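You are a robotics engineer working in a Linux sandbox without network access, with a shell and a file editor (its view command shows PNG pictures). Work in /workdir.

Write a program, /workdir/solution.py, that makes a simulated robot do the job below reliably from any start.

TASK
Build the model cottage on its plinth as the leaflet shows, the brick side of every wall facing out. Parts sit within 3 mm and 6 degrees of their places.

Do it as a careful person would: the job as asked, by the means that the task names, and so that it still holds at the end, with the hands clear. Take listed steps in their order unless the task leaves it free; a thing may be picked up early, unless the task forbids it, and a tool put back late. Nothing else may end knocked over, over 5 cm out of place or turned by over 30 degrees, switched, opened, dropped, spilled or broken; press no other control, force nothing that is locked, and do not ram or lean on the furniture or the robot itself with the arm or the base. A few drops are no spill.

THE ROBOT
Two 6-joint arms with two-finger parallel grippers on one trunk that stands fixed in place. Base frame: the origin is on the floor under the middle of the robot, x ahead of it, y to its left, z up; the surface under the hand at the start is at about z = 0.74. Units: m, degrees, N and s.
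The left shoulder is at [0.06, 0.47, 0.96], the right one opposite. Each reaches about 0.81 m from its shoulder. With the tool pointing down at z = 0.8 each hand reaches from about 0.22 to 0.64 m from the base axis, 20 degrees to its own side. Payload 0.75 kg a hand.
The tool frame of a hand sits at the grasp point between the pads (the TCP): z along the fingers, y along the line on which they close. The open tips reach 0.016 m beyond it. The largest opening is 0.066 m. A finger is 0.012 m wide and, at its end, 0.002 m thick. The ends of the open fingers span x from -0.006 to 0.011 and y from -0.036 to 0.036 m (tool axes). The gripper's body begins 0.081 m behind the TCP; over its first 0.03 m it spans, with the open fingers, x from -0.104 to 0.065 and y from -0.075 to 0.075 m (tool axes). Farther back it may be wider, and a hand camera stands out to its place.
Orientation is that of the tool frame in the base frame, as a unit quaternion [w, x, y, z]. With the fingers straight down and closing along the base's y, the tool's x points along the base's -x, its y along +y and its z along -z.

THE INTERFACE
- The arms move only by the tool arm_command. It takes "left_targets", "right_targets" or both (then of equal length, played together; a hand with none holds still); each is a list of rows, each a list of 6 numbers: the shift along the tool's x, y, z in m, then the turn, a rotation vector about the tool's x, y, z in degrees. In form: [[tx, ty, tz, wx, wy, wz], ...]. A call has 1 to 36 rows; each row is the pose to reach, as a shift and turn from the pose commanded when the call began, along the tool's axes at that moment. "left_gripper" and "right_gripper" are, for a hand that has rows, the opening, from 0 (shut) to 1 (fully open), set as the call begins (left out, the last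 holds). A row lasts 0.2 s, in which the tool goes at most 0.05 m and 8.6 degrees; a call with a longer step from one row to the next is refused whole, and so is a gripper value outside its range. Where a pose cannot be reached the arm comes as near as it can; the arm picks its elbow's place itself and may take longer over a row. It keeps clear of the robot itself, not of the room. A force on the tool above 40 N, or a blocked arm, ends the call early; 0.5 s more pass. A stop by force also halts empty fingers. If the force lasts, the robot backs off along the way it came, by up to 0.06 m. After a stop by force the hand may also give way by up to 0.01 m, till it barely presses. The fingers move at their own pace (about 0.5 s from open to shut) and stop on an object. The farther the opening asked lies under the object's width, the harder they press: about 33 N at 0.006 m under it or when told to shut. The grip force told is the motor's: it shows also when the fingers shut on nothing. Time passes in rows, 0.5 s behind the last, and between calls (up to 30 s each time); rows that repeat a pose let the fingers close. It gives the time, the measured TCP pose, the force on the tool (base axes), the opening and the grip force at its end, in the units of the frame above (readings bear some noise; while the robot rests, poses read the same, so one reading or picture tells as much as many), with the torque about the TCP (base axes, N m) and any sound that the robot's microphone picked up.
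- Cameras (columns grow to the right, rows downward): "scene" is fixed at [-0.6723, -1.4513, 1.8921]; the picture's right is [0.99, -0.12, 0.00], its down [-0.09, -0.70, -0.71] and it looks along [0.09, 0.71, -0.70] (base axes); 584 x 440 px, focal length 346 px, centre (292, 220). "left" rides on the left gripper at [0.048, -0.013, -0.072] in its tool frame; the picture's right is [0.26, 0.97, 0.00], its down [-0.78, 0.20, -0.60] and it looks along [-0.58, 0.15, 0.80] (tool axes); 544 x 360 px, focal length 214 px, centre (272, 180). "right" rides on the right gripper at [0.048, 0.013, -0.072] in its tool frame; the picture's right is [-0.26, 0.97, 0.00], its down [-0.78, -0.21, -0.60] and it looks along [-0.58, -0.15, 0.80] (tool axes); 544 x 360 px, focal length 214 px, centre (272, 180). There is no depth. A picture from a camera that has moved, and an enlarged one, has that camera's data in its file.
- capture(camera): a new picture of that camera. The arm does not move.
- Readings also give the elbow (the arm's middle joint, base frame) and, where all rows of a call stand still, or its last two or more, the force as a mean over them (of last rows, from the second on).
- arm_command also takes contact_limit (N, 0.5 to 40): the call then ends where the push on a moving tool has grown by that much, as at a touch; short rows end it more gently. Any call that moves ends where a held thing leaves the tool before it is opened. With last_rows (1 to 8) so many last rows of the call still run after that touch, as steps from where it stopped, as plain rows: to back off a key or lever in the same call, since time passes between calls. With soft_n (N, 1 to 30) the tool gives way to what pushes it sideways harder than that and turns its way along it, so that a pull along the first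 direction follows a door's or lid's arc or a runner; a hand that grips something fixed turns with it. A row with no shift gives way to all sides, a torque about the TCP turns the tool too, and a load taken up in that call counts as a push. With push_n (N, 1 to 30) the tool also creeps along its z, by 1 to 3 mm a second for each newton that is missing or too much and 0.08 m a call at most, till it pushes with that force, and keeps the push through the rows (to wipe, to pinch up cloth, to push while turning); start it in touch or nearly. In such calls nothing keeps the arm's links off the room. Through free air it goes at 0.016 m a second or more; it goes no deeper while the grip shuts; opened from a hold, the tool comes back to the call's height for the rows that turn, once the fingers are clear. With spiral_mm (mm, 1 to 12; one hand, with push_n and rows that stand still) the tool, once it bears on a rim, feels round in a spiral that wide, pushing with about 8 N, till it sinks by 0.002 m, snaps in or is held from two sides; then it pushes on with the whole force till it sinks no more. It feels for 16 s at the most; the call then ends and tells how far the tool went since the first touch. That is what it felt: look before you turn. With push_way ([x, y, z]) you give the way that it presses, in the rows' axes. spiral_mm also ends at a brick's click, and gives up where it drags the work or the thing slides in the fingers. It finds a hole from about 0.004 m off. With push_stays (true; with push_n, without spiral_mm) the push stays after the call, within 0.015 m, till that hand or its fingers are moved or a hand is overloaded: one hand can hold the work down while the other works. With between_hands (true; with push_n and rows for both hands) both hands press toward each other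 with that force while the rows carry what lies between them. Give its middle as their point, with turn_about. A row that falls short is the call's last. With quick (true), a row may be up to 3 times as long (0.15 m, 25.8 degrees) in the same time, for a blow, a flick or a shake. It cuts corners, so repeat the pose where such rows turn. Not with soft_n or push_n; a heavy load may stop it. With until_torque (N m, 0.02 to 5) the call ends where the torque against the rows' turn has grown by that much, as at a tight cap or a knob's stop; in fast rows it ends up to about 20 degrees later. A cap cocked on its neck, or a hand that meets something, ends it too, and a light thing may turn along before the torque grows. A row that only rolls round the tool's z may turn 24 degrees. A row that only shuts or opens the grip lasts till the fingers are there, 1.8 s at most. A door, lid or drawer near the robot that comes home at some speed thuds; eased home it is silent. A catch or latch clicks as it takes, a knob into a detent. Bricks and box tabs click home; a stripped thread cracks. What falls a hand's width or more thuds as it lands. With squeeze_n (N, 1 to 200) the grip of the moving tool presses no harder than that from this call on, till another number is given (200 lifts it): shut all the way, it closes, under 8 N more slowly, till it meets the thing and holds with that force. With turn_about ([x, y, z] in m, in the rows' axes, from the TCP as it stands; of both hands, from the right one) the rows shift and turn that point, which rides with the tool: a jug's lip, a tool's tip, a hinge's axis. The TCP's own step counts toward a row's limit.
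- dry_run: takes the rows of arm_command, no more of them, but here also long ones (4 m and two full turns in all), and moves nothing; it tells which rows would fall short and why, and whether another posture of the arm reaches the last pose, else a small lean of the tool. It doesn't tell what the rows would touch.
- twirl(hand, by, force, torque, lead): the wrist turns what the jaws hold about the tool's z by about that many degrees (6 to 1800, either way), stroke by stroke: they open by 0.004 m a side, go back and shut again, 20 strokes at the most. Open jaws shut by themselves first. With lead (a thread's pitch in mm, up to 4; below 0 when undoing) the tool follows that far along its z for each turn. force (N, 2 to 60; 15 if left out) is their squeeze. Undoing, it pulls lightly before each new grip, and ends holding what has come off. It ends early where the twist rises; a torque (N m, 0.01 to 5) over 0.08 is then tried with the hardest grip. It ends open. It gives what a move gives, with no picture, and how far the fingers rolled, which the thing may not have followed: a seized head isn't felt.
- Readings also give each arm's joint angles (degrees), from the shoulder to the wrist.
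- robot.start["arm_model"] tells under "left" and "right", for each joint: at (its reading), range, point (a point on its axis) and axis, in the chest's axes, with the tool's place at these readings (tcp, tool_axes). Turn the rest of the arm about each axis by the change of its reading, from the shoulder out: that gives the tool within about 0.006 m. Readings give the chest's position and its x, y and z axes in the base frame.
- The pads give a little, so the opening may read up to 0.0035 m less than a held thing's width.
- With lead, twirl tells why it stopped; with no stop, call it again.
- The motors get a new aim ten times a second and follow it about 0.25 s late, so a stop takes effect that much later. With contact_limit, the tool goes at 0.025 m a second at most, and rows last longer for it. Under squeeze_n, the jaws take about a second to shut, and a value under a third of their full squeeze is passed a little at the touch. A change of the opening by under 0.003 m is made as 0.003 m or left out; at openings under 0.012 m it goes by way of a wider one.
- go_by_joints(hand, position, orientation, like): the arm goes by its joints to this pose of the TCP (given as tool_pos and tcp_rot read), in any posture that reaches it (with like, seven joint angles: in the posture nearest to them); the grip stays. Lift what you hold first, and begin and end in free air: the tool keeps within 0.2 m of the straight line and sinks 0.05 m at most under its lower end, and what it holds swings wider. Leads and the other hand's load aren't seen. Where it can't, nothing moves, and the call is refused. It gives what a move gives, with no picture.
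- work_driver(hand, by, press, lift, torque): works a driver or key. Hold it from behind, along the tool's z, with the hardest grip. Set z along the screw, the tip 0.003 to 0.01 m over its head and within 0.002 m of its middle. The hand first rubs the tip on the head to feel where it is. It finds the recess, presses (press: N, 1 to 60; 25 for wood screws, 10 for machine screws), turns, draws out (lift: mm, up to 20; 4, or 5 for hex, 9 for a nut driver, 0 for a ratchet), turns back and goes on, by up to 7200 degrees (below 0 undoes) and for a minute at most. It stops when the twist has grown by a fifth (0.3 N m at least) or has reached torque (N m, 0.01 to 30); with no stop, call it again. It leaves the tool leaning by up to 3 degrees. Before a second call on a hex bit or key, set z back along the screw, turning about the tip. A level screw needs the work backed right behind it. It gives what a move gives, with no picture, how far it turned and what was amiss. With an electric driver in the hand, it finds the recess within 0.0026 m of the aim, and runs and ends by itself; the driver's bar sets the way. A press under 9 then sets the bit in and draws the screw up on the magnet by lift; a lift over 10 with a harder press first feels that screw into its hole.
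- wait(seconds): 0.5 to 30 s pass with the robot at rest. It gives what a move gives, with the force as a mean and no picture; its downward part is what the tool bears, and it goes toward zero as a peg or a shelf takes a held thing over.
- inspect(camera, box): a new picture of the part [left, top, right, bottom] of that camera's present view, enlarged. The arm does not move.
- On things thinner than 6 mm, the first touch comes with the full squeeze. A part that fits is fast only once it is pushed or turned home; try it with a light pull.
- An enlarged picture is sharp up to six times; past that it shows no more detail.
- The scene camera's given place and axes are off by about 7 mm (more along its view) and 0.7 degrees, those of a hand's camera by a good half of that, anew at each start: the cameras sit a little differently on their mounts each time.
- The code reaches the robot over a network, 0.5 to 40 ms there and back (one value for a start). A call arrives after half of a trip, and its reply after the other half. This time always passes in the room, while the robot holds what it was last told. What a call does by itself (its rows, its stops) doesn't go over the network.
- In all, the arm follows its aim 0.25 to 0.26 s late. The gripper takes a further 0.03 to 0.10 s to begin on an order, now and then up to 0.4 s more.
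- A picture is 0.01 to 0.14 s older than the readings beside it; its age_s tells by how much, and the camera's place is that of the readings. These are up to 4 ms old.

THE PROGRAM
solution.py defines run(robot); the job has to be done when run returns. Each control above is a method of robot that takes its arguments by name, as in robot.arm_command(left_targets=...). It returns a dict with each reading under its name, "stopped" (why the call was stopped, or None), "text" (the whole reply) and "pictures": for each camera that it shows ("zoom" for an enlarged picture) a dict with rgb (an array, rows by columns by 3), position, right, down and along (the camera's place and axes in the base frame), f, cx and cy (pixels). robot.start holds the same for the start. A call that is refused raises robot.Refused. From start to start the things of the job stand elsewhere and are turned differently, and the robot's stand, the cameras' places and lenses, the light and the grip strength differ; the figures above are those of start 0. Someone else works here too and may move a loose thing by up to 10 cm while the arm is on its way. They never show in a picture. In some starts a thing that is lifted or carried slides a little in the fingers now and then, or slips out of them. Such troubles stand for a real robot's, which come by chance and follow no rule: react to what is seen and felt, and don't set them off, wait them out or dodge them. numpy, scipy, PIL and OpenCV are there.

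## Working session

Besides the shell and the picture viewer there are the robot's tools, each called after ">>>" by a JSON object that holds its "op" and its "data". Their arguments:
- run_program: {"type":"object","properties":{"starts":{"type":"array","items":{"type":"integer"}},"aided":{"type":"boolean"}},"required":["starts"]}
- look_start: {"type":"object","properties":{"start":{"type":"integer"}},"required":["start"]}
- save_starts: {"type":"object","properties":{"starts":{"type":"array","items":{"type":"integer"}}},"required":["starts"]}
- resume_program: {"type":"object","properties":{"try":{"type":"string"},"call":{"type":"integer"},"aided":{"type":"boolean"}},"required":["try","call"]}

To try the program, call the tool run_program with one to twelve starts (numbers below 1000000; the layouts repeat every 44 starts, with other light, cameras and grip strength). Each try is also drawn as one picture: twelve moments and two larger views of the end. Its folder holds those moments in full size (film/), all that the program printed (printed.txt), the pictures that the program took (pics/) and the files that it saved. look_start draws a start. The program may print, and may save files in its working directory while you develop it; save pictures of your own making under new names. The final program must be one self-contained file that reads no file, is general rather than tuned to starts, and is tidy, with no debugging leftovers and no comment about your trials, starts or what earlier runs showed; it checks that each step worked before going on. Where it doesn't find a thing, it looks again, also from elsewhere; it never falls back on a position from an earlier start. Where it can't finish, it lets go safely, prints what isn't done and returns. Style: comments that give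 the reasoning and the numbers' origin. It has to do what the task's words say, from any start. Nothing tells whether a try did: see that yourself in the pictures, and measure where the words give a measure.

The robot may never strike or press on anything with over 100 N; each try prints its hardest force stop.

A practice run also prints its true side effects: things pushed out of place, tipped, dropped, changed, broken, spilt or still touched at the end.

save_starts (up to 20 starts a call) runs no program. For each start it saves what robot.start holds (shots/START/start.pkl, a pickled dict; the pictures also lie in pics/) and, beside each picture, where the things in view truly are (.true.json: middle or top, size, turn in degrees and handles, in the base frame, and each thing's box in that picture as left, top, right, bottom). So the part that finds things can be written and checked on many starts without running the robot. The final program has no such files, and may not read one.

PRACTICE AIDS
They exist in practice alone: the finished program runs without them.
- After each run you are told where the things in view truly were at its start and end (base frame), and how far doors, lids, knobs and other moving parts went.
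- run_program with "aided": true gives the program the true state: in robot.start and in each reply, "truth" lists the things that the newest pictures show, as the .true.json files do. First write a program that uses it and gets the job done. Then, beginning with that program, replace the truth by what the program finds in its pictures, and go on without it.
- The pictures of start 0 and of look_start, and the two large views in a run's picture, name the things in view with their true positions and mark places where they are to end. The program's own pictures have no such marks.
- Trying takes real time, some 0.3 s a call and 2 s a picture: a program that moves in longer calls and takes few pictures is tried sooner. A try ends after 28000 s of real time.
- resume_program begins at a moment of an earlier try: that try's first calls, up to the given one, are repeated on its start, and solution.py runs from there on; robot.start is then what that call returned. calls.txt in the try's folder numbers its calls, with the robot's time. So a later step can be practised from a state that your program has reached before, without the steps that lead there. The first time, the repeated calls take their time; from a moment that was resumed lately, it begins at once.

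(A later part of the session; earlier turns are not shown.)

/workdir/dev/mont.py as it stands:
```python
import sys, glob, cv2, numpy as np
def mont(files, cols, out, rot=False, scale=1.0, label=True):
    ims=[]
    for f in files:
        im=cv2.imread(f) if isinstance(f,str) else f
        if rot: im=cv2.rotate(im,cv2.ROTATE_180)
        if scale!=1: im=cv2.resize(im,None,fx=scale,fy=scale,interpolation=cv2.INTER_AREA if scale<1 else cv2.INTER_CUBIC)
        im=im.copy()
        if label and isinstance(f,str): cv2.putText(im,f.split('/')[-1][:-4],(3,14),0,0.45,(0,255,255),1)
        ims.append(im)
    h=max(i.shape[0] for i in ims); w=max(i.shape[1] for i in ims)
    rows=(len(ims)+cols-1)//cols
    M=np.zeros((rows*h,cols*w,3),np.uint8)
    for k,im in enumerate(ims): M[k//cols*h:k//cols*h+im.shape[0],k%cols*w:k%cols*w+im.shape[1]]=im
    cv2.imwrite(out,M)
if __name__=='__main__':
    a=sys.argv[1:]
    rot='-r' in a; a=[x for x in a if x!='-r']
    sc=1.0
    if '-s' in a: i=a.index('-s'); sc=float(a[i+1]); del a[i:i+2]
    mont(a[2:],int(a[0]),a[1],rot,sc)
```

```bash
cd /workdir; ls runs | tail -8; grep -v "^\[.*   \[" runs/026_start13/log.txt | cut -c1-220 | sed -n 20,260p
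```

```text
025_start39
025_start40
025_start41
025_start6
026_start13
026_start30
026_start40
026_start6
[ 192   29]   fit2 leaflet [('1', 0.65, 86), ('1', 0.59, 130), ('1', 0.57, 130)] {'plinth': 0.68, 'wall bo': 0.6, 'roof bo': 0.77} moved [ -0.01  -3.95  -0.22   5.59   9.38 -12.78]
[ 237   39]   likeliest pier 1 [0.3  0.25 0.77] ['0.66/962/82', '0.66/834/-6', '0.59/923/-2', '0.58/797/-35']
[ 237   39]   views 3
[ 277   42]   likeliest pier 1 [0.3  0.25 0.77] ['0.77/438/25', '0.53/558/-1', '0.64/480/5', '0.56/542/-6']
[ 277   42]   views 4
[ 280   45]   likeliest pier 2 [0.37 0.25 0.77] ['0.66/968/128', '0.58/925/48', '0.62/876/23', '0.54/872/11']
[ 280   45]   views 5
[ 314   48]   likeliest pier 2 [0.38 0.25 0.77] ['0.67/542/60', '0.54/544/30', '0.60/469/28', '0.44/521/14']
[ 314   48]   views 6
[ 317   52]   likeliest pier 3 [0.45 0.25 0.77] ['0.67/912/139', '0.57/865/63', '0.63/847/32', '0.52/872/14']
[ 317   52]   views 7
[ 350   55]   likeliest pier 3 [0.45 0.25 0.77] ['0.74/436/46', '0.63/449/18', '0.49/455/10', '0.42/425/-7']
[ 350   55]   views 8
[ 362   67]   likeliest pier 4 [0.58 0.22 0.75] ['0.64/830/106', '0.57/739/76', '0.63/720/49', '0.43/826/-7']
[ 362   67]   views 9
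[ 399   71]   likeliest pier 4 [0.58 0.22 0.76] ['0.67/523/60', '0.62/540/50', '0.47/471/46', '0.63/469/25']
[ 399   71]   views 10
[ 399   71] judge pier 1 False [  0.22  -0.15   3.17 -79.93 103.72  -0.03]
[ 399   71] judge pier 2 False [  0.78  -0.28   2.88  -7.63 104.05   0.59]
[ 399   71] judge pier 3 False [  0.25  -0.27   3.37  64.89 104.21  -0.2 ]
[ 399   71] judge pier 4 False [  -0.03    0.04 -125.94  102.3    77.09   -7.06]
[ 399   71] checkpoint 107 before door
[ 400   71] plan door [('left', array([ 0.,  0., 47.]), array([ 0.5 , -0.  , -0.87]))]
[ 415   74]   fit11 door [('l', 0.72, 82)] {'lamp po': 0.84, 'roof bo': 0.62} moved [-0.12  0.45  0.78 -2.36 -0.35 -2.5 ]
[ 418   74] close door [-0.16 -0.13  0.07  0.35 -0.66 -0.05] [-5.3  8.6  0.7]
[ 424   74] lifted door 0.0038 [-0.9  0.5 -2.9]
[ 424   74] checkpoint 115 holding door
[ 434   75]   fit12 door [('l', 0.85, 5), ('r', 0.77, 147)] {'plinth': 0.81} moved [ 0.56 -0.07 -0.92  0.81  3.27 -0.31]
[ 434   75]    doubt 0.44
[ 434   75] hover door lean [0. 0. 0.] [ 0.35 -0.52 -0.94  2.31  2.66  2.96]
[ 439   75]   press 1 2 [-0.5  -0.19  0.04  0.85 -0.07  5.43] [-1.   3.9 11.7]
[ 445   75]   press 2 2 [ 0.23 -0.14 -0.45 -0.11  0.35 -0.51] [0.2 0.4 1.5]
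[ 447   75]   press 1 0 [ 0.03 -0.14 -0.03 -0.13  0.66 -0.3 ] [0.3 0.2 4.3]
[ 447   75] seat 0.0 [ 0.03 -0.14 -0.03 -0.13  0.66 -0.8 ] [0.3 0.2 4.3]
[ 452   75]   fit13 door [('l', 0.75, 83), ('r', 0.72, 165)] {'plinth': 0.77} moved [ 0.04 -0.03 -0.26 -0.12 -0.56 -0.05]
[ 452   75]    doubt 0.26
[ 452   75] judge door True [ 0.04 -0.03 -0.27  0.   -0.53 -0.05]
[ 452   75] checkpoint 127 before stack
[ 453   76] plan stack [('right', array([  0.,   0., 141.]), array([-0.5 ,  0.  , -0.87]))]
[ 459   76]   fit14 stack [('r', 0.68, 250)] {'roof bo': 0.77} moved [ 0.18  0.44  0.19  0.16 -1.66  0.96]
[ 462   76] close stack [ 0.07  0.31  0.15 -0.54 -1.49 -0.16] [0.8 0.  2.6]
[ 467   76] lifted stack 0.0209 [-0.1  0.2 -4.3]
[ 467   76] checkpoint 134 holding stack
[ 478   78]   fit15 stack [('r', 0.71, 250), ('l', 0.67, 250)] {'plinth': 0.78, 'door': 0.75} moved [-0.06 -0.36 -1.92  0.38  3.11  0.25]
[ 478   78]    doubt 0.3
[ 478   78] hover stack lean [0. 0. 0.] [-0.52 -0.42 -2.22  0.46  1.11 -0.39]
[ 481   78]   press 1 8 [ 0.07  0.04  0.17 -0.11  0.57 -0.56] [2.3 1.8 1.9]
[ 483   78]   press 1 0 [ 0.07 -0.03  0.41 -0.38  0.38  0.72] [2.3 2.6 3.1]
[ 483   78] seat 0.0 [ 0.07 -0.03  0.41 -0.38  0.38  0.22] [2.3 2.6 3.1]
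[ 487   79]   fit16 stack [('r', 0.7, 250), ('l', 0.65, 250)] {'plinth': 0.77, 'door': 0.73} moved [ 0.15  0.17  0.22  0.19 -0.39  0.12]
[ 487   79]    doubt 0.25
[ 487   79] judge stack True [ 0.15  0.17  0.15 -0.08 -0.02  0.12]
[ 487   79] checkpoint 145 before pier 1
[ 489   80] plan pier 1 [('left', array([ 0.,  0., 61.]), array([-0.81,  0.  , -0.59])), ('right', array([ 0.,  0., 10.]), array([ 0.71,  0.  , -0.71]))]
[ 498   81]   fit17 pier 1 [('l', 0.73, 144)] {'pier 2': 0.66} moved [-0.18 -0.75 -0.86 -0.02  0.55 -0.12]
[ 502   81] close pier 1 [ 0.2  -0.06  0.01 -0.59  0.44 -0.63] [ 2.5 -5.5 -3. ]
[ 506   81] lifted pier 1 0.0232 [-0.3  1.4 -2.6]
[ 525   81]   fit18 pier 1 [('l', 0.67, 138), ('r', 0.73, 214)] {} moved [-0.02  0.2  -0.19  2.64 -0.52  0.94]
[ 528   81] close pier 1 [-0.01 -0.13  0.11 -0.33  0.11 -0.28] [-3.4 -4.4 -1.8]
[ 529   81] both hold [ 2.8 -4.   1.2] [-3.8 -6.5 -0.2]
[ 532   81] checkpoint 163 holding pier 1
[ 542   83]   fit19 pier 1 [('r', 0.8, 204), ('l', 0.7, 195)] {'plinth': 0.77, 'stack': 0.65} moved [-0.62  0.52 -0.81 -0.41  2.91  1.54]
[ 542   83]    doubt 0.27
[ 542   83] hover pier 1 lean [0. 0. 0.] [-0.78  0.73 -0.54 -1.48  3.75 -2.53]
[ 542   83] TROUBLE the pier 1 has shifted in the hand
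[ 542   83] checkpoint 167 trouble
[ 588   94]   fit20 pier 1 [('1', 0.74, 138), ('1', 0.7, 145), ('1', 0.38, 120), ('r', 0.74, 176)] {} moved [  9.04  63.26 -63.87  -2.55  -0.15  -2.02]
[ 635   96]   fit21 plinth [('1', 0.75, 250), ('1', 0.75, 250), ('1', 0.76, 250), ('1', 0.74, 250)] {'door': 0.76, 'stack': 0.61} moved [ 0.   -0.02 -0.05 -0.46  1.26 -0.  ]
[ 636   97]   fit22 door [('1', 0.76, 64), ('1', 0.69, 93), ('1', 0.79, 165), ('1', 0.83, 83)] {'plinth': 0.76} moved [-0.16  0.14 -0.77 -0.37 -0.7  -0.14]
[ 636   97] judge door True [-0.16  0.16 -0.78 -0.25 -0.53 -0.08]
[ 637   98]   fit23 stack [('1', 0.65, 201), ('1', 0.55, 250), ('1', 0.56, 250), ('1', 0.71, 250)] {'plinth': 0.75} moved [ 0.13  0.16  0.44 -0.52  0.06  0.38]
[ 637   98] judge stack True [ 0.13  0.18  0.42 -0.37  0.08  0.38]
[ 668  101]   fit24 wall board [('1', 0.63, 209), ('1', 0.58, 250), ('1', 0.62, 250), ('1', 0.58, 205)] {'first g': 0.67, 'second ': 0.65, 'doorway': 0.7, 'weather': 0.75} moved [-0.02  0.    0.12  1.1   1.58  0.1 ]
[ 669  102]   fit25 pier 2 [('1', 0.69, 139), ('1', 0.68, 133), ('1', 0.7, 137), ('1', 0.58, 197)] {'wall bo': 0.61} moved [-0.85 -0.07 -0.12  0.63 -0.19 -1.05]
[ 671  103]   fit26 pier 3 [('1', 0.74, 83), ('1', 0.57, 149), ('1', 0.64, 165), ('1', 0.58, 214)] {'wall bo': 0.61} moved [-0.3  -0.37 -0.61  0.51 -0.23 -0.26]
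[ 671  104]   fit27 pier 4 [('1', 0.75, 163), ('1', 0.0, 0), ('1', 0.72, 223), ('1', 0.0, 0)] {'wall bo': 0.62} moved [ 0.11  0.08 -0.04  1.41  1.28 -4.48]
[ 673  105]   fit28 first gable [('1', 0.6, 46), ('1', 0.71, 137), ('1', 0.58, 250), ('1', 0.82, 126)] {'wall bo': 0.61} moved [ 0.08  0.06 -0.07 -0.26 -0.59  0.25]
[ 674  106]   fit29 second gable [('1', 0.71, 54), ('1', 0.67, 203), ('1', 0.58, 162), ('1', 0.76, 41)] {'wall bo': 0.61} moved [ 0.77 -0.08 -0.05  0.31  0.39  0.59]
[ 674  107]   fit30 doorway wall [('1', 0.77, 38), ('1', 0.69, 76), ('1', 0.64, 80), ('1', 0.72, 133)] {'wall bo': 0.61} moved [ 0.19  0.33  0.17 -0.66 -0.34 -0.15]
[ 676  108]   fit31 weathered wall [('1', 0.76, 73), ('1', 0.73, 115), ('1', 0.78, 115), ('1', 0.76, 64)] {'wall bo': 0.61} moved [ 0.11 -0.57 -0.05  0.19 -0.37  0.09]
[ 715  111]   fit32 roof board [('1', 0.69, 142), ('1', 0.67, 79), ('1', 0.74, 99), ('1', 0.71, 128)] {'roof': 0.72, 'lamp po': 0.72, 'pot': 0.65} moved [ 0.01  0.   -0.06 -0.98 -0.14 -0.02]
[ 716  112]   fit33 roof [('1', 0.73, 250), ('1', 0.7, 235), ('1', 0.68, 250), ('1', 0.77, 250)] {'roof bo': 0.71} moved [-0.03 -0.28 -0.03  0.07 -0.19  0.88]
[ 717  112]   fit34 lamp post [('1', 0.72, 66), ('1', 0.72, 69), ('1', 0.72, 66), ('1', 0.72, 41)] {'roof bo': 0.71} moved [ 0.05 -0.16 -0.04 -0.52 -0.26 -0.13]
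[ 718  113]   fit35 pot [('1', 0.66, 73), ('1', 0.67, 74), ('1', 0.65, 75), ('1', 0.63, 73)] {'roof bo': 0.71} moved [ 2.43  0.38 -0.03 -0.5  -0.23 -0.1 ]
[ 718  113] checkpoint 204 before pier 1
[ 719  114] TROUBLE the pier 1 cannot be built in as it is held
[ 719  114] checkpoint 204 trouble
[ 770  128]   fit36 pier 1 [('1', 0.7, 190), ('1', 0.5, 215), ('1', 0.48, 137), ('r', 0.79, 209)] {} moved [16.4  19.6  86.15 -1.54  1.   -0.23]
[ 822  130]   fit37 plinth [('1', 0.74, 250), ('1', 0.73, 250), ('1', 0.78, 250), ('1', 0.79, 250)] {'door': 0.71, 'stack': 0.66} moved [ 0.01 -0.01 -0.04 -0.17  0.21  0.02]
[ 823  131]   fit38 door [('1', 0.73, 83), ('1', 0.75, 83), ('1', 0.71, 165), ('1', 0.69, 83)] {'plinth': 0.76} moved [ 0.46 -0.22 -0.3   0.07 -0.15 -0.45]
[ 823  131] judge door True [ 0.46 -0.21 -0.3   0.2  -0.15 -0.43]
[ 824  133]   fit39 stack [('1', 0.65, 250), ('1', 0.68, 250), ('1', 0.59, 244), ('1', 0.74, 124)] {'plinth': 0.76} moved [ 0.18  0.06  0.86 -0.33 -0.02  0.41]
[ 824  133] judge stack True [ 0.18  0.08  0.88 -0.17 -0.07  0.37]
[ 859  136]   fit40 wall board [('1', 0.62, 231), ('1', 0.62, 250), ('1', 0.65, 250), ('1', 0.59, 245)] {'first g': 0.7, 'second ': 0.65, 'doorway': 0.72, 'weather': 0.73} moved [-0.03  0.   -0.04  0.5   1.43  0.06]
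[ 860  136]   fit41 pier 2 [('1', 0.67, 6), ('1', 0.59, 171), ('1', 0.72, 97), ('1', 0.82, 112)] {'wall bo': 0.63} moved [-0.48 -0.42 -0.44  0.96  0.8  -0.11]
[ 861  137]   fit42 pier 3 [('1', 0.91, 80), ('1', 0.6, 203), ('1', 0.74, 96), ('1', 0.7, 86)] {'wall bo': 0.63} moved [-0.32  0.37 -2.16  0.36  1.1  -0.04]
[ 862  138]   fit43 pier 4 [('1', 0.67, 190), ('1', 0.0, 0), ('1', 0.74, 174), ('1', 0.73, 165)] {'wall bo': 0.63} moved [ 0.39 -0.25  0.59  1.06  1.24 -0.57]
[ 863  139]   fit44 first gable [('1', 0.79, 87), ('1', 0.77, 126), ('1', 0.61, 185), ('1', 0.7, 95)] {'wall bo': 0.63} moved [ 0.14 -0.07  0.05  0.08  0.08  0.85]
[ 864  141]   fit45 second gable [('1', 0.78, 49), ('1', 0.69, 76), ('1', 0.6, 209), ('1', 0.7, 74)] {'wall bo': 0.63} moved [-0.25 -0.32  0.2   0.28 -0.39  0.93]
[ 865  142]   fit46 doorway wall [('1', 0.77, 122), ('1', 0.68, 133), ('1', 0.72, 98), ('1', 0.76, 60)] {'wall bo': 0.63} moved [ 0.19 -0.48 -0.13  0.38  0.15  0.35]
[ 866  143]   fit47 weathered wall [('1', 0.77, 88), ('1', 0.78, 80), ('1', 0.75, 118), ('1', 0.63, 65)] {'wall bo': 0.63} moved [ 0.45  0.4  -0.01 -0.8   0.29  0.68]
[ 902  145]   fit48 roof board [('1', 0.62, 110), ('1', 0.71, 92), ('1', 0.72, 143), ('1', 0.69, 127)] {'roof': 0.71, 'lamp po': 0.72, 'pot': 0.68} moved [ 0.02  0.01 -0.02  0.03 -0.17  0.01]
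[ 903  146]   fit49 roof [('1', 0.7, 227), ('1', 0.72, 218), ('1', 0.71, 212), ('1', 0.71, 245)] {'roof bo': 0.69} moved [ 0.04  0.11  0.11 -0.05 -0.03 -0.23]
[ 904  147]   fit50 lamp post [('1', 0.71, 64), ('1', 0.71, 56), ('1', 0.73, 54), ('1', 0.73, 64)] {'roof bo': 0.69} moved [-0.02  0.1  -0.01  0.17 -0.11 -0.16]
[ 905  147]   fit51 pot [('1', 0.66, 73), ('1', 0.67, 74), ('1', 0.72, 81), ('1', 0.66, 73)] {'roof bo': 0.69} moved [ 0.6   0.23 -0.04  0.05  0.2  -0.12]
[ 905  147] checkpoint 239 before pier 1
[ 905  148] plan pier 1 [('right', array([-2.,  1., 11.]), array([ 0.76,  0.03, -0.64]))]
[ 905  148] checkpoint 239 holding pier 1
[ 933  149]   fit52 pier 1 [('r', 0.8, 187), ('l', 0.77, 189)] {'plinth': 0.78, 'stack': 0.63} moved [-1.13 -0.15  0.25 -1.4   1.95  1.31]
[ 933  149]    doubt 0.35
[ 933  149] hover pier 1 lean [0. 0. 0.] [-1.   -0.48  0.21  1.34  2.46  1.36]
[ 939  149]   press 1 7 [ 0.53 -0.35 -0.16  2.23  2.34  6.88] [-7.8 -8.1  7.9]
[ 946  149]   press 2 7 [ 0.56  0.38 -0.3   1.86  1.47  5.42] [-4.9 -4.5  8.3]
[ 954  149]   press None 7 [ 0.26  0.56 -0.23  0.35 -0.14 -0.56] [-4.5 -4.5  4.8]
[ 956  149]   press 1 0 [0.44 0.16 0.08 0.81 0.08 2.74] [-6.6 -8.2  5.9]
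[ 963  149]   press 2 0 [ 0.21  0.15 -0.28  0.71  0.61  0.62] [-3.5 -4.6  4.5]
[ 963  149] seat 0.0 [ 0.21  0.15 -0.28  0.71  0.61  0.12] [-3.5 -4.6  4.5]
[ 970  150]   fit53 pier 1 [('r', 0.79, 195), ('l', 0.74, 156)] {'plinth': 0.76, 'stack': 0.57, 'door': 0.76} moved [ 0.34  0.17 -0.01  0.57  0.11  0.32]
[ 970  150]    doubt 0.19
[ 970  150] judge pier 1 True [ 0.34  0.18 -0.17 -0.18  0.41  0.32]
[ 970  150] checkpoint 253 before pier 2
[ 971  151] plan pier 2 [('left', array([ 0.,  0., 61.]), array([ 0.,  0., -1.]))]
[ 977  151]   fit54 pier 2 [('l', 0.55, 178)] {'pier 3': 0.55} moved [-2.43 -1.4  -0.39 -1.43 -5.52 -2.05]
[ 981  151] close pier 2 [-0.06  0.19 -0.24 -0.33  0.4  -0.9 ] [ 1.2 -0.1  2.3]
[ 988  151] lifted pier 2 0.0232 [ 0.3  1.8 -2.9]
[ 988  151] checkpoint 260 holding pier 2
[1002  153]   fit55 pier 2 [('l', 0.32, 173), ('r', 0.49, 125)] {'plinth': 0.82, 'door': 0.78} moved [-0.75  0.04 -0.99  0.52 -2.81 -0.7 ]
[1002  154]   fit56 pier 2 [('l', 0.39, 175), ('r', 0.53, 128)] {'plinth': 0.8, 'door': 0.77} moved [-2.09  0.62 -0.75  0.74 -1.84 -3.19]
[1013  155]   fit57 pier 2 [('l', 0.45, 160), ('1', 0.52, 127), ('r', 0.56, 172)] {'plinth': 0.82, 'door': 0.75} moved [ 0.66 -1.04 -0.35  0.93 -1.41 -2.61]
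[1013  155]    doubt 0.28
[1024  158]   fit58 pier 2 [('l', 0.43, 156), ('1', 0.48, 124), ('1', 0.49, 167), ('r', 0.45, 189)] {'plinth': 0.8, 'door': 0.76} moved [ 0.46 -0.97  0.11  1.75 -1.82 -1.3 ]
[1024  158]    doubt 0.22
[1024  158] hover pier 2 lean [0. 0. 0.] [ 0.59 -1.14 -0.14  2.35 -2.78 -0.29]
[1030  158]   press 1 7 [-0.04 -0.02  0.03 -0.04 -0.33 -0.89] [ 1.2 -1.4  1.2]
[1032  158]   press 1 0 [-0.15  0.28 -0.06 -0.56 -1.17 -0.36] [ 0.6 -0.9  2.5]
[1032  158] seat 0.0 [-0.15  0.28 -0.06 -0.56 -1.17 -0.86] [ 0.6 -0.9  2.5]
[1036  159]   fit59 pier 2 [('l', 0.6, 132), ('r', 0.68, 189)] {'plinth': 0.74, 'door': 0.71, 'stack': 0.76} moved [-0.31  0.23  0.33 -0.32 -0.43  0.24]
[1036  159]    doubt 0.21
[1036  159] judge pier 2 True [-0.31  0.23  0.25 -0.39 -0.19  0.24]
[1036  159] checkpoint 275 before pier 3
[1037  159] plan pier 4 [('left', array([ 0.,  0., 61.]), array([ 0.31,  0.  , -0.95]))]
[1045  160]   fit60 pier 4 [('l', 0.57, 181)] {} moved [-0.35 -0.32  0.47 -0.72 -1.55  1.8 ]
[1048  160] close pier 4 [-0.16  0.01  0.19  0.27  0.33 -0.32] [ 1.  -1.1  2.3]
[1055  160] lifted pier 4 0.0232 [-1.6  1.  -3.3]
[1055  160] checkpoint 282 holding pier 4
[1086  164]   fit61 pier 4 [('l', 0.3, 170), ('r', 0.33, 214)] {'plinth': 0.76, 'door': 0.75, 'stack': 0.62, 'pier 1': 0.63} moved [ 1.57 -3.46  0.44 -0.3  -1.81  2.82]
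[1088  165]   fit62 pier 4 [('l', 0.61, 170), ('r', 0.65, 238)] {'plinth': 0.77, 'door': 0.75, 'stack': 0.65, 'pier 1': 0.64} moved [ 0.48  0.42  0.17  0.67 -1.15 -0.43]
[1088  165]    doubt 0.21
[1088  165] hover pier 4 lean [0. 0. 0.] [ 0.6   0.43 -0.02  0.48  0.5  -2.71]
[1093  165]   press 1 7 [-0.12 -0.1   0.28 -0.53  1.21  1.04] [ 0.9 -1.4  2.6]
[1094  165]   press 1 0 [ 0.22  0.01 -0.09 -0.05  0.1   0.42] [-6.3  9.8  2.1]
[1094  165] seat 0.0 [ 0.22  0.01 -0.09 -0.05  0.1  -0.08] [-6.3  9.8  2.1]
[1100  167]   fit63 pier 4 [('l', 0.52, 163), ('r', 0.56, 248)] {'plinth': 0.76, 'stack': 0.6, 'door': 0.75, 'pier 1': 0.65} moved [ 0.03  0.14 -0.22 -0.47 -0.1  -0.09]
[1100  167]    doubt 0.19
[1100  167] judge pier 4 True [ 0.03  0.14 -0.18 -0.39  0.25 -0.09]
[1100  167] checkpoint 294 before pier 3
[1101  167] plan pier 3 [('left', array([ 0.,  0., 61.]), array([ 0.,  0., -1.]))]
[1108  167]   fit64 pier 3 [('l', 0.6, 143)] {} moved [ 0.96 -0.09  1.76 -0.5  -0.15 -0.04]
[1110  167] close pier 3 [0.12 0.14 0.01 0.77 0.05 0.5 ] [ 1.5 -1.   2.8]
[1116  167] lifted pier 3 0.0232 [-1.1  0.6 -4.7]
[1116  167] checkpoint 301 holding pier 3
[1124  169]   fit65 pier 3 [('l', 0.48, 149), ('r', 0.71, 108)] {'plinth': 0.8, 'door': 0.76, 'pier 2': 0.71} moved [-2.63  0.14 -0.67 -0.41 -2.72  1.04]
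[1124  169]    doubt 0.22
[1124  169] hover pier 3 lean [0. 0. 0.] [-2.4   0.49 -0.8  -1.84 -2.68  2.42]
[1130  169]   press 1 7 [-0.5  -0.27  0.18  0.5  -0.78  4.79] [-1.1  1.  15. ]
[1135  169]   press 2 7 [ 0.3   0.31 -0.39 -0.44 -0.29 -0.64] [-1.8  1.9  0.8]
[1137  169]   press 1 0 [ 0.09  0.03 -0.37 -0.24 -0.06  0.44] [ 1.1 -1.3  5.7]
[1137  169] seat 0.0 [ 0.09  0.03 -0.37 -0.24 -0.06 -0.06] [ 1.1 -1.3  5.7]
[1145  170]   fit66 pier 3 [('l', 0.59, 102), ('r', 0.72, 67)] {'plinth': 0.76, 'door': 0.77, 'pier 2': 0.71, 'stack': 0.63} moved [-0.37  0.07 -0.38  0.   -0.58  0.64]
[1145  170]    doubt 0.24
[1145  170] judge pier 3 True [-0.37  0.07 -0.4   0.04 -0.87  0.64]
[1145  170] checkpoint 313 before first gable
[1145  171] plan first gable [('left', array([  0.,   0., 104.]), array([-0.,  0., -1.]))]
[1155  171]   fit67 first gable [('l', 0.77, 85)] {'second ': 0.57, 'weather': 0.79, 'wall bo': 0.55} moved [-0.03  0.08  0.22 -0.18 -0.36 -0.88]
[1158  171] close first gable [ 0.11  0.    0.19 -0.59 -0.83 -0.46] [ 1.3 -0.2  2. ]
[1164  171] lifted first gable 0.0049 [-0.4  0.2 -4. ]
[1164  171] checkpoint 320 holding first gable
[1181  173]   fit68 first gable [('l', 0.74, 47), ('r', 0.76, 118)] {'plinth': 0.8, 'pier 2': 0.64, 'pier 3': 0.77, 'door': 0.77} moved [-0.5   1.04 -0.34 -0.51 -1.44  0.9 ]
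[1181  173]    doubt 0.48
[1181  173] hover first gable lean [0. 0. 0.] [-0.48  1.25 -0.42 -1.67 -3.83  0.23]
[1187  174]   press 1 64 [ 0.14 -0.21 -0.37  0.08 -0.34 -1.3 ] [ 1.3 -0.8  2. ]
[1190  174]   press 1 43 [-0.08  0.06  0.02 -0.62 -0.39 -1.92] [ 1.7 -1.4  2.1]
[1194  174]   press 1 21 [ 0.1   0.01 -0.02  0.38  0.24 -0.61] [ 0.9 -1.8  1.6]
[1197  174]   press 1 0 [-0.01 -0.21  0.23  0.57 -0.41  1.58] [ 3.3 -1.6 12. ]
[1197  174] seat 0.0 [-0.01 -0.21  0.23  0.57 -0.41  1.08] [ 3.3 -1.6 12. ]
[1203  175]   fit69 first gable [('l', 0.61, 59), ('r', 0.78, 45)] {'plinth': 0.81, 'pier 2': 0.7, 'pier 3': 0.8, 'door': 0.77} moved [-0.56 -0.37  0.26  1.08  0.04  0.25]
[1203  175]    doubt 0.47
[1203  175] judge first gable True [-0.56 -0.37  0.3   1.09  0.07  0.25]
[1203  175] checkpoint 333 before second gable
[1203  175] plan second gable [('left', array([-18.,   0.,  90.]), array([ 0.71, -0.  , -0.71]))]
[1208  175]   fit70 second gable [('l', 0.67, 89)] {'wall bo': 0.58} moved [-0.19  1.15  0.13 -1.39 -0.43  1.34]
[1211  175] close second gable [ 0.03 -0.11 -0.27 -1.28  0.45  0.16] [2.  0.1 1.7]
[1216  175] lifted second gable 0.0049 [-0.5 -0.6 -4. ]
[1216  175] checkpoint 340 holding second gable
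[1256  178]   fit71 second gable [('l', 0.71, 53), ('r', 0.72, 250)] {'plinth': 0.78, 'stack': 0.73, 'pier 1': 0.74, 'pier 4': 0.69} moved [-0.34  0.55 -0.32  1.01 -2.19 -1.08]
[1256  178]    doubt 0.62
[1265  181]   fit72 second gable [('l', 0.35, 56), ('1', 0.69, 250), ('r', 0.63, 250)] {'plinth': 0.77, 'stack': 0.59, 'pier 1': 0.65, 'pier 4': 0.65} moved [ 0.24  0.98 -0.26  1.16 -3.01 -1.26]
[1265  181]    doubt 0.31
[1278  183]   fit73 second gable [('l', 0.66, 54), ('1', 0.0, 0), ('1', 0.65, 250), ('r', 0.65, 250)] {'plinth': 0.74, 'stack': 0.56, 'pier 1': 0.67, 'pier 4': 0.62} moved [ 0.02  0.91 -0.27  0.6  -1.99 -2.91]
[1278  183]    doubt 0.32
[1278  183] hover second gable lean [0. 0. 0.] [ 0.63  1.07 -0.35 -0.64  1.88 -5.26]
[1283  183]   press 1 64 [ 0.09  0.14 -0.14  0.22 -0.97  0.21] [ 0.5 -0.6  1.4]
[1286  183]   press 1 43 [ 0.17  0.04 -0.27  0.24 -0.55  0.26] [-0.5 -1.8  1.5]
[1290  183]   press 1 21 [ 0.05  0.01 -0.03  0.95 -0.77 -1.02] [ 0.3 -1.4  0.8]
[1294  183]   press 1 0 [ 0.12 -0.08  0.09  0.03 -0.38 -0.76] [ 0.3 -1.7  1.3]
[1294  183] seat 0.0 [ 0.12 -0.08  0.09  0.03 -0.38 -1.26] [ 0.3 -1.7  1.3]
[1301  184]   fit74 second gable [('l', 0.7, 60), ('r', 0.67, 250)] {'plinth': 0.78, 'stack': 0.65, 'pier 1': 0.72, 'pier 4': 0.63} moved [-0.51  0.02  0.08  0.75 -0.63  0.34]
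[1301  184]    doubt 0.29
[1301  184] judge second gable True [-0.51  0.02  0.13  0.56 -0.66  0.34]
[1301  184] checkpoint 359 before doorway wall
[1303  187] plan doorway wall [('left', array([12.,  0., 63.]), array([ 0.5 ,  0.  , -0.87]))]
[1314  187]   fit75 doorway wall [('l', 0.67, 65)] {'weather': 0.59, 'wall bo': 0.57} moved [ 0.29 -0.23  0.1  -0.18  0.87 -0.16]
[1318  187] close doorway wall [-0.13 -0.06 -0.    0.2   0.87 -1.41] [2.1 0.9 2.1]
[1324  187] lifted doorway wall 0.0049 [-0.8  0.  -4. ]
[1324  187] checkpoint 366 holding doorway wall
[1342  189]   fit76 doorway wall [('l', 0.57, 48), ('r', 0.71, 250)] {'plinth': 0.81, 'door': 0.84, 'stack': 0.6, 'pier 3': 0.9} moved [-0.84  0.04 -0.29  0.67 -3.75  0.52]
[1342  189]    doubt 0.38
[1342  189] hover doorway wall lean [0. 0. 0.] [-1.08 -0.22 -0.13  4.4  -7.33  2.81]
[1348  189]   press 1 64 [ 0.21 -0.11 -0.18  0.39  0.24 -0.24] [ 0.6 -1.5  1.9]
[1353  189]   press 1 43 [ 0.14 -0.06  0.08  0.5   0.55 -0.46] [ 0.9 -1.   1.7]
[1357  189]   press 1 21 [ 0.13 -0.15  0.09  0.11  0.73  0.19] [ 1.7 -0.9  1.6]
[1361  189]   press 1 0 [ 0.05 -0.11  0.24  0.27  0.39  1.05] [ 1.3 -0.2  4.4]
[1361  189] seat 0.0 [ 0.05 -0.11  0.24  0.27  0.39  0.55] [ 1.3 -0.2  4.4]
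[1367  190]   fit77 doorway wall [('l', 0.59, 63), ('r', 0.69, 250)] {'plinth': 0.8, 'door': 0.93, 'pier 3': 0.76, 'pier 4': 0.65} moved [-0.06  0.08  0.16  0.08  0.92  0.12]
[1367  190]    doubt 0.28
[1367  190] judge doorway wall True [-0.06  0.08  0.17  0.16  0.6   0.12]
[1367  190] checkpoint 379 before weathered wall
[1369  193] plan weathered wall [('left', array([ 6.,  0., 63.]), array([-0.26,  0.  , -0.97]))]
[1380  193]   fit78 weathered wall [('l', 0.84, 61)] {'wall bo': 0.53} moved [-0.45 -0.66  0.22  0.33 -0.84 -0.4 ]
[1383  193] close weathered wall [ 0.01  0.06  0.17  0.09 -0.58 -0.95] [1.  0.  1.8]
[1389  193] lifted weathered wall 0.0049 [-1.1 -0.4 -4.8]
[1389  193] checkpoint 386 holding weathered wall
[1403  195]   fit79 weathered wall [('l', 0.86, 26), ('r', 0.72, 51)] {'plinth': 0.76, 'stack': 0.54, 'pier 2': 0.79, 'pier 1': 0.55} moved [-0.9   0.43 -0.65 -0.16 -2.1  -0.35]
[1403  195]    doubt 0.63
[1412  197]   fit80 weathered wall [('l', 0.7, 27), ('1', 0.71, 50), ('r', 0.7, 171)] {'plinth': 0.77, 'stack': 0.57, 'pier 2': 0.76, 'pier 1': 0.51} moved [ 0.09  0.31 -0.47  1.   -2.18 -0.62]
[1412  197]    doubt 0.33
[1412  197] hover weathered wall lean [0. 0. 0.] [ 0.02  0.18 -0.7   2.24 -1.41 -1.09]
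[1419  197]   press 1 64 [ 0.04  0.12 -0.02  0.35 -0.11 -0.39] [ 1.  -1.8  2.1]
[1423  197]   press 1 43 [ 0.1   0.01  0.05  0.01  0.65 -0.66] [ 1.8 -0.5  0.2]
[1428  197]   press 1 21 [ 0.01  0.    0.19  0.14  0.5  -0.29] [ 1.6 -1.6  0.7]
[1432  197]   press 1 0 [ 0.03 -0.03  0.13  0.54  0.33  0.74] [ 1.9 -1.1  4.4]
```

```bash
cd /workdir; grep -v "^\[.*   \[" runs/026_start13/log.txt | cut -c1-220 | sed -n 261,400p; python dev/mont.py 1 /tmp/a.jpg runs/026_start13/fits/054.jpg runs/026_start13/fits/055.jpg runs/026_start13/fits/061.jpg
```

```text
[1432  197] seat 0.0 [ 0.03 -0.03  0.13  0.54  0.33  0.24] [ 1.9 -1.1  4.4]
[1439  198]   fit81 weathered wall [('l', 0.74, 44), ('r', 0.7, 90)] {'plinth': 0.81, 'pier 2': 0.68, 'pier 1': 0.5, 'stack': 0.63} moved [0.2  0.05 0.36 1.   0.51 1.18]
[1439  198]    doubt 0.54
[1439  198] judge weathered wall True [0.2  0.05 0.16 1.17 0.55 1.18]
[1439  198] checkpoint 402 before roof
[1439  198] plan roof [('right', array([70.,  0., 68.]), array([-0.5 ,  0.  , -0.87]))]
[1443  198]   fit82 roof [('r', 0.77, 148)] {'roof bo': 0.69} moved [ 0.03  0.23  0.05  0.62 -0.42  0.67]
[1446  198] close roof [ 0.18 -0.2   0.09  0.31 -0.25  1.14] [-5.  -1.1  1.1]
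[1453  198] lifted roof 0.009 [-0.7 -0.5 -3.7]
[1453  198] checkpoint 409 holding roof
[1479  202]   fit83 roof [('r', 0.75, 92), ('l', 0.67, 188)] {'plinth': 0.77, 'stack': 0.61, 'second ': 0.78} moved [-0.21  0.45 -0.29 -2.05 -0.74 -2.04]
[1479  202]    doubt 0.39
[1479  202] hover roof lean [-0.38 -2.4   0.  ] [ 0.08  0.75 -0.05 -2.44  2.38 -1.47]
[1485  202]   press None 41 [-0.1   0.36 -0.06 -0.64 -0.39 -1.62] [1.  0.4 1. ]
[1487  202]   press None 36 [-0.25  0.37 -0.   -0.41 -0.38 -0.94] [1.5 1.1 0.8]
[1490  202]   press None 21 [-0.03 -0.02 -0.   -0.51 -0.48 -1.81] [0.4 2.1 2.2]
[1493  202]   press None 0 [ 0.39  0.01 -0.01 -0.24  0.61  0.33] [1.2 1.4 3.1]
[1493  202] seat 0.0 [ 0.39  0.01 -0.01 -0.24  0.61 -0.17] [1.2 1.4 3.1]
[1499  203]   fit84 roof [('r', 0.76, 142), ('l', 0.68, 145)] {'plinth': 0.67, 'stack': 0.68, 'second ': 0.0, 'first g': 0.71, 'doorway': 0.0} moved [ 0.26  0.39 -0.24  1.37  1.45 -0.81]
[1499  203]    doubt 0.29
[1499  203] judge roof True [ 0.26  0.39 -0.11  0.78 -1.15 -0.81]
[1499  203] checkpoint 423 before lamp post
[1501  205] plan lamp post [('right', array([ 0.,  0., 66.]), array([-0., -0., -1.]))]
[1512  205]   fit85 lamp post [('r', 0.76, 42)] {'roof bo': 0.55} moved [ 0.21  0.58 -0.    0.51  2.48 -0.74]
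[1515  205] close lamp post [ 0.09  0.03  0.25 -1.7  -2.19 -0.89] [1.4 1.3 3. ]
[1521  205] lifted lamp post 0.0142 [-0.6 -0.1 -3.8]
[1521  205] checkpoint 431 holding lamp post
[1541  207]   fit86 lamp post [('r', 0.76, 46), ('l', 0.66, 45)] {'plinth': 0.76, 'pier 4': 0.62, 'doorway': 0.0, 'second ': 0.0} moved [ 0.23 -0.67  0.18  0.65 -0.24 -0.8 ]
[1541  207]    doubt 0.52
[1541  207] hover lamp post lean [0. 0. 0.] [ 0.3  -0.53  0.28 -0.07  0.17 -2.48]
[1547  207]   press 1 7 [ 0.02 -0.1  -0.04 -0.45 -0.21 -1.37] [-1.   0.7  1.1]
[1550  207]   press 1 0 [-0.09  0.19 -0.03  0.02 -0.36  0.2 ] [1.1 2.  9.3]
[1550  207] seat 0.0 [-0.09  0.19 -0.03  0.02 -0.36 -0.3 ] [1.1 2.  9.3]
[1556  209]   fit87 lamp post [('r', 0.81, 45), ('l', 0.72, 52)] {'plinth': 0.75, 'pier 4': 0.63, 'second ': 0.0, 'doorway': 0.0} moved [-0.25  0.15  0.03 -0.24  0.06 -0.09]
[1556  209]    doubt 0.53
[1556  209] judge lamp post True [-0.25  0.15  0.   -0.23 -0.04 -0.09]
[1556  209] checkpoint 442 before pot
[1559  211] plan pot [('right', array([ 0.,  0., 13.]), array([-0.5 ,  0.  , -0.87]))]
[1567  211]   fit88 pot [('r', 0.84, 76)] {'roof bo': 0.79} moved [-2.02 -0.51 -0.31  0.25  0.15  0.77]
[1570  211] close pot [-0.21  0.41  0.12 -1.01 -1.53 -0.61] [-4.4 -0.5  2.1]
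[1573  211] lifted pot 0.0165 [ 3.4 -0.2 -3.8]
[1573  211] checkpoint 449 holding pot
[1585  213]   fit89 pot [('r', 0.73, 57), ('l', 0.53, 64)] {'plinth': 0.84, 'stack': 0.49, 'roof': 0.69, 'second ': 0.0} moved [-1.88  0.09  0.02 -1.07  2.38  0.84]
[1585  213]    doubt 0.44
[1585  213] hover pot lean [-0.62 -0.39  0.  ] [-2.4   0.14 -0.29 -1.61  0.72 -2.63]
[1593  213]   press None 5 [-0.25  0.22 -0.01  0.42  1.01 -2.39] [-1.3 -2.8  1.1]
[1600  213]   press None 1 [ 0.17 -0.1  -0.19  0.15  0.83  2.16] [8.7 7.8 1.8]
[1600  213] seat 0.0 [ 0.17 -0.1  -0.19  0.15  0.83  2.66] [8.7 7.8 1.8]
[1607  215]   fit90 pot [('r', 0.73, 72), ('l', 0.8, 73)] {'plinth': 0.84, 'stack': 0.57, 'roof': 0.65, 'second ': 0.0} moved [ 0.2   0.39  0.3   0.25 -0.42  0.04]
[1607  215]    doubt 0.25
[1607  215] judge pot True [ 0.2   0.39  0.25 -0.67 -0.57  0.04]
[1647  223]   fit91 plinth [('1', 0.74, 180), ('1', 0.68, 52), ('1', 0.77, 159), ('1', 0.78, 245)] {'door': 0.0, 'stack': 0.6, 'pier 1': 0.62, 'pier 2': 0.58, 'pier 3': 0.64, 'pier 4': 0.58, 'first g': 0.66, 'second ': 0
[1648  224]   fit92 door [('1', 0.0, 0), ('1', 0.0, 0), ('1', 0.0, 0), ('1', 0.0, 0)] {'plinth': 0.76} moved [ 0.02  0.    0.01  0.12 -0.05 -0.06]
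[1649  225]   fit93 stack [('1', 0.64, 30), ('1', 0.77, 27), ('1', 0.61, 45), ('1', 0.55, 78)] {'plinth': 0.75} moved [ 0.45  0.22 -0.38 -0.81  1.38  0.97]
[1649  225] judge stack True [ 0.43  0.23 -0.36 -0.85  1.44  1.04]
[1650  226]   fit94 pier 1 [('1', 0.0, 0), ('1', 0.0, 0), ('1', 0.64, 47), ('1', 0.63, 77)] {'plinth': 0.77} moved [-0.03 -1.36  0.09  0.35  0.12 -1.04]
[1650  226] judge pier 1 True [-0.04 -1.36  0.1   0.24  0.17 -0.96]
[1651  227]   fit95 pier 2 [('1', 0.59, 148), ('1', 0.0, 0), ('1', 0.0, 0), ('1', 0.0, 0)] {'plinth': 0.76} moved [ 0.06 -0.24  1.   -0.42 -0.22 -0.25]
[1651  227] judge pier 2 True [ 0.05 -0.24  0.99 -0.5  -0.14 -0.21]
[1652  227]   fit96 pier 3 [('1', 0.66, 131), ('1', 0.0, 0), ('1', 0.0, 0), ('1', 0.61, 40)] {'plinth': 0.77} moved [-0.33 -0.2   1.5   0.13  0.44  0.73]
[1652  228] judge pier 3 True [-0.35 -0.21  1.5   0.04  0.49  0.77]
[1652  228]   fit97 pier 4 [('1', 0.78, 4), ('1', 0.0, 0), ('1', 0.63, 57), ('1', 0.56, 46)] {'plinth': 0.76} moved [-0.07 -0.17  2.23  0.06 -0.37  0.07]
[1652  228] judge pier 4 True [-0.09 -0.16  2.23 -0.05 -0.32  0.16]
[1653  229]   fit98 first gable [('1', 0.66, 205), ('1', 0.0, 0), ('1', 0.0, 0), ('1', 0.0, 0)] {'plinth': 0.76} moved [ 0.93  0.23 -1.02  0.13  0.89 -0.11]
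[1653  229] judge first gable True [ 0.91  0.23 -1.01  0.04  0.91 -0.05]
[1654  230]   fit99 second gable [('1', 0.0, 0), ('1', 0.0, 0), ('1', 0.61, 125), ('1', 0.87, 15)] {'plinth': 0.76} moved [-1.37  0.58  0.44  0.25 -1.04  0.06]
[1654  230] judge second gable True [-1.39  0.58  0.43  0.13 -1.    0.16]
[1655  231]   fit100 doorway wall [('1', 0.0, 0), ('1', 0.0, 0), ('1', 0.0, 0), ('1', 0.71, 48)] {'plinth': 0.76} moved [ 0.17  0.42  0.71 -0.38  0.8   0.21]
[1655  231] judge doorway wall True [ 0.15  0.42  0.7  -0.47  0.87  0.28]
[1656  232]   fit101 weathered wall [('1', 0.0, 0), ('1', 0.0, 0), ('1', 0.0, 0), ('1', 0.0, 0)] {'plinth': 0.76} moved [ 0.02  0.    0.    0.08 -0.08 -0.07]
[1657  233]   fit102 roof [('1', 0.65, 213), ('1', 0.79, 129), ('1', 0.72, 222), ('1', 0.71, 213)] {'plinth': 0.75} moved [ 0.1  -0.2   0.18  0.35  0.    0.13]
[1657  233] judge roof True [ 0.08 -0.2   0.16  0.25  0.06  0.18]
[1658  234]   fit103 lamp post [('1', 0.74, 71), ('1', 0.65, 49), ('1', 0.86, 50), ('1', 0.82, 47)] {'plinth': 0.76} moved [ 0.21 -0.17 -0.01  0.01  0.15 -0.59]
[1658  234] judge lamp post True [ 0.19 -0.17  0.01 -0.08  0.21 -0.51]
[1659  235]   fit104 pot [('1', 0.0, 0), ('1', 0.75, 66), ('1', 0.75, 82), ('1', 0.78, 74)] {'plinth': 0.77} moved [-0.44  0.38  0.02 -0.81  0.63  1.15]
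[1659  235] judge pot True [-0.46  0.38  0.03 -0.86  0.76  1.22]
```

View /tmp/a.jpg

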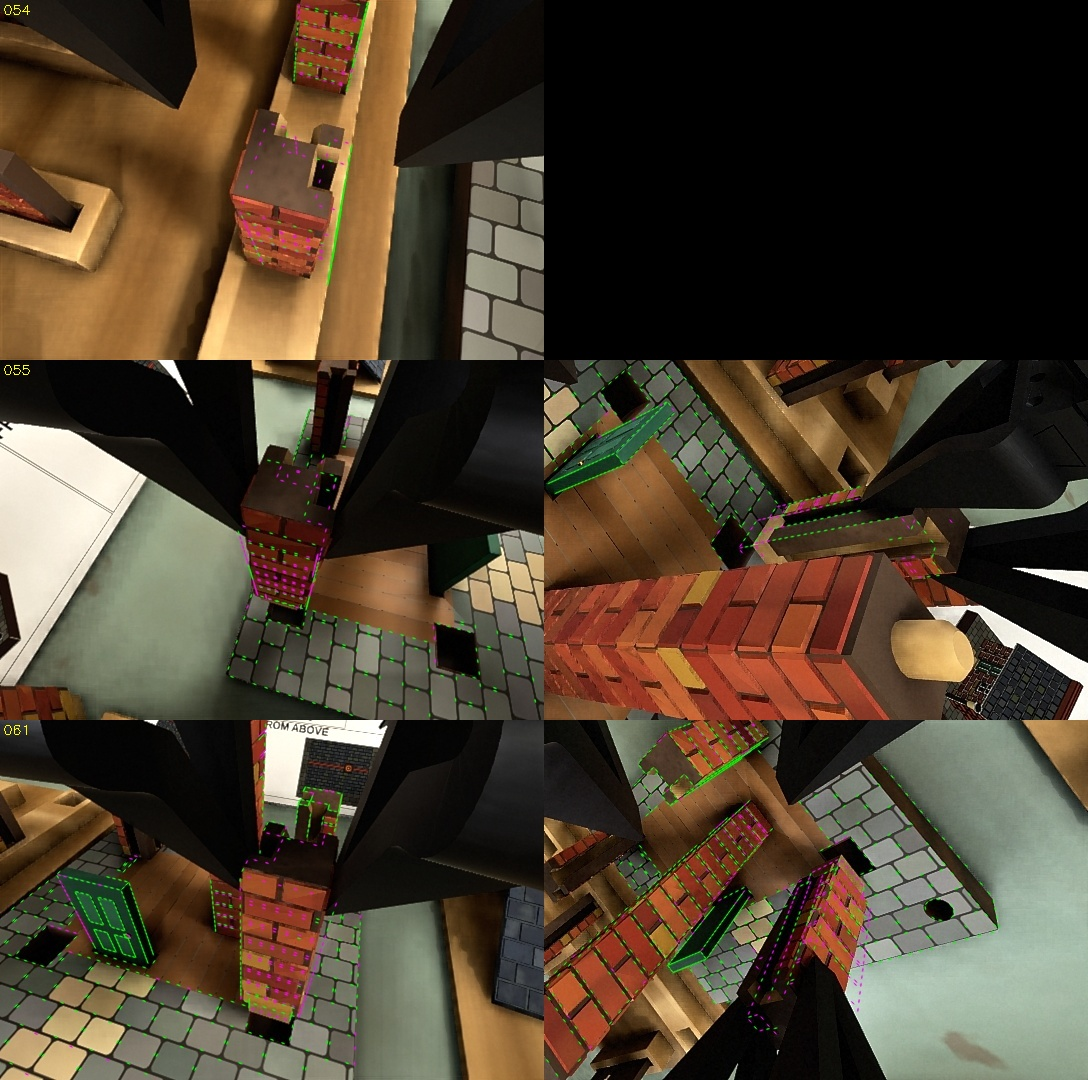

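```bash
cd /workdir; cat dev/mock.py dev/util.py | head -120; ls runs/026_start13 runs/026_start13/pics | head -40; sed -n 250,264p runs/026_start13/calls.txt | cut -c1-250
```

```text
"""a robot without physics or pictures, for trying the planning offline"""
from world import *
class Refused(Exception): pass
class Mock:
    Refused=Refused
    def __init__(s,i):
        s.start=pickle.load(open(f'/workdir/shots/{i}/start.pkl','rb')); s.calls=0; s.rows=0
def mock_room(i):
    room=Room(Mock(i)); P,S=true_places(i); room.places.update(P); room.shapes.update(S)
    for side,arm in room.arms.items():
        def follow(path,stride=.03,touching=False,arm=arm,**kw):
            arm.robot.rows+=len(arm.aims(path,stride)); arm.robot.calls+=1; arm.reading=np.array(path[-1]); arm.guess_aim()
        arm.follow=follow
    return room
import sys, pickle, time, glob, json, os
sys.path.insert(0,'/workdir/src'); sys.path.insert(0,'/workdir/dev')
from d_fit import *
from mont import mont
np.set_printoptions(precision=2,suppress=True,linewidth=170)
def campose(p):
    U,_,V=np.linalg.svd(np.stack([p['right'],p['down'],p['along']],1)); return pose(p['position'],U@V)
def readpose(r,side):
    q=r[side+'_tcp_rot']; return pose(r[side+'_tool_pos'],Rotation.from_quat([q[1],q[2],q[3],q[0]]).as_matrix())
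def draw(fit,view,k=1,gain=1.0):
    im=cv2.convertScaleAbs(view.rgb[:,:,::-1].copy(),alpha=gain)
    if k!=1: im=cv2.resize(im,None,fx=k,fy=k,interpolation=cv2.INTER_CUBIC)
    for t in fit.traces:
        if t.view is view:
            px,n=t.lay(fit.poses)
            w=t.pull(fit.poses,1.8)[3] if hasattr(t,'offsets') else np.ones(len(px))
            for p,nn,ww in zip((px+.5)*k-.5,n,w):
                d=np.array([nn[1],-nn[0]])*1.5*k
                cv2.line(im,tuple(np.round((p-d)*16).astype(int)),tuple(np.round((p+d)*16).astype(int)),(0,255,0) if ww>0.4 else (255,0,255),1,cv2.LINE_AA,4)
    return cv2.rotate(im,cv2.ROTATE_180)
runs/026_start13:
calls.txt
cp
film
film.png
fits
log.txt
moves.txt
pics
printed.txt
solution.py

runs/026_start13/pics:
000_left.json
000_left.png
000_right.json
000_right.png
000_scene.json
000_scene.png
006_zoom.json
006_zoom.png
009_zoom.json
009_zoom.png
012_zoom.json
012_zoom.png
014_zoom.json
014_zoom.png
017_zoom.json
017_zoom.png
019_zoom.json
019_zoom.png
022_zoom.json
022_zoom.png
025_zoom.json
025_zoom.png
029_zoom.json
029_zoom.png
032_zoom.json
032_zoom.png
034_zoom.json
250 725.7 s arm_command
251 728.3 s arm_command
252 728.4 s inspect
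253 728.4 s inspect
254 731.4 s arm_command
255 734.2 s arm_command
256 734.2 s inspect
257 735.8 s arm_command
258 737.6 s arm_command
259 738.8 s arm_command
260 741.7 s arm_command
261 746.3 s arm_command
262 751.3 s arm_command
263 751.4 s inspect
264 751.4 s inspect
```

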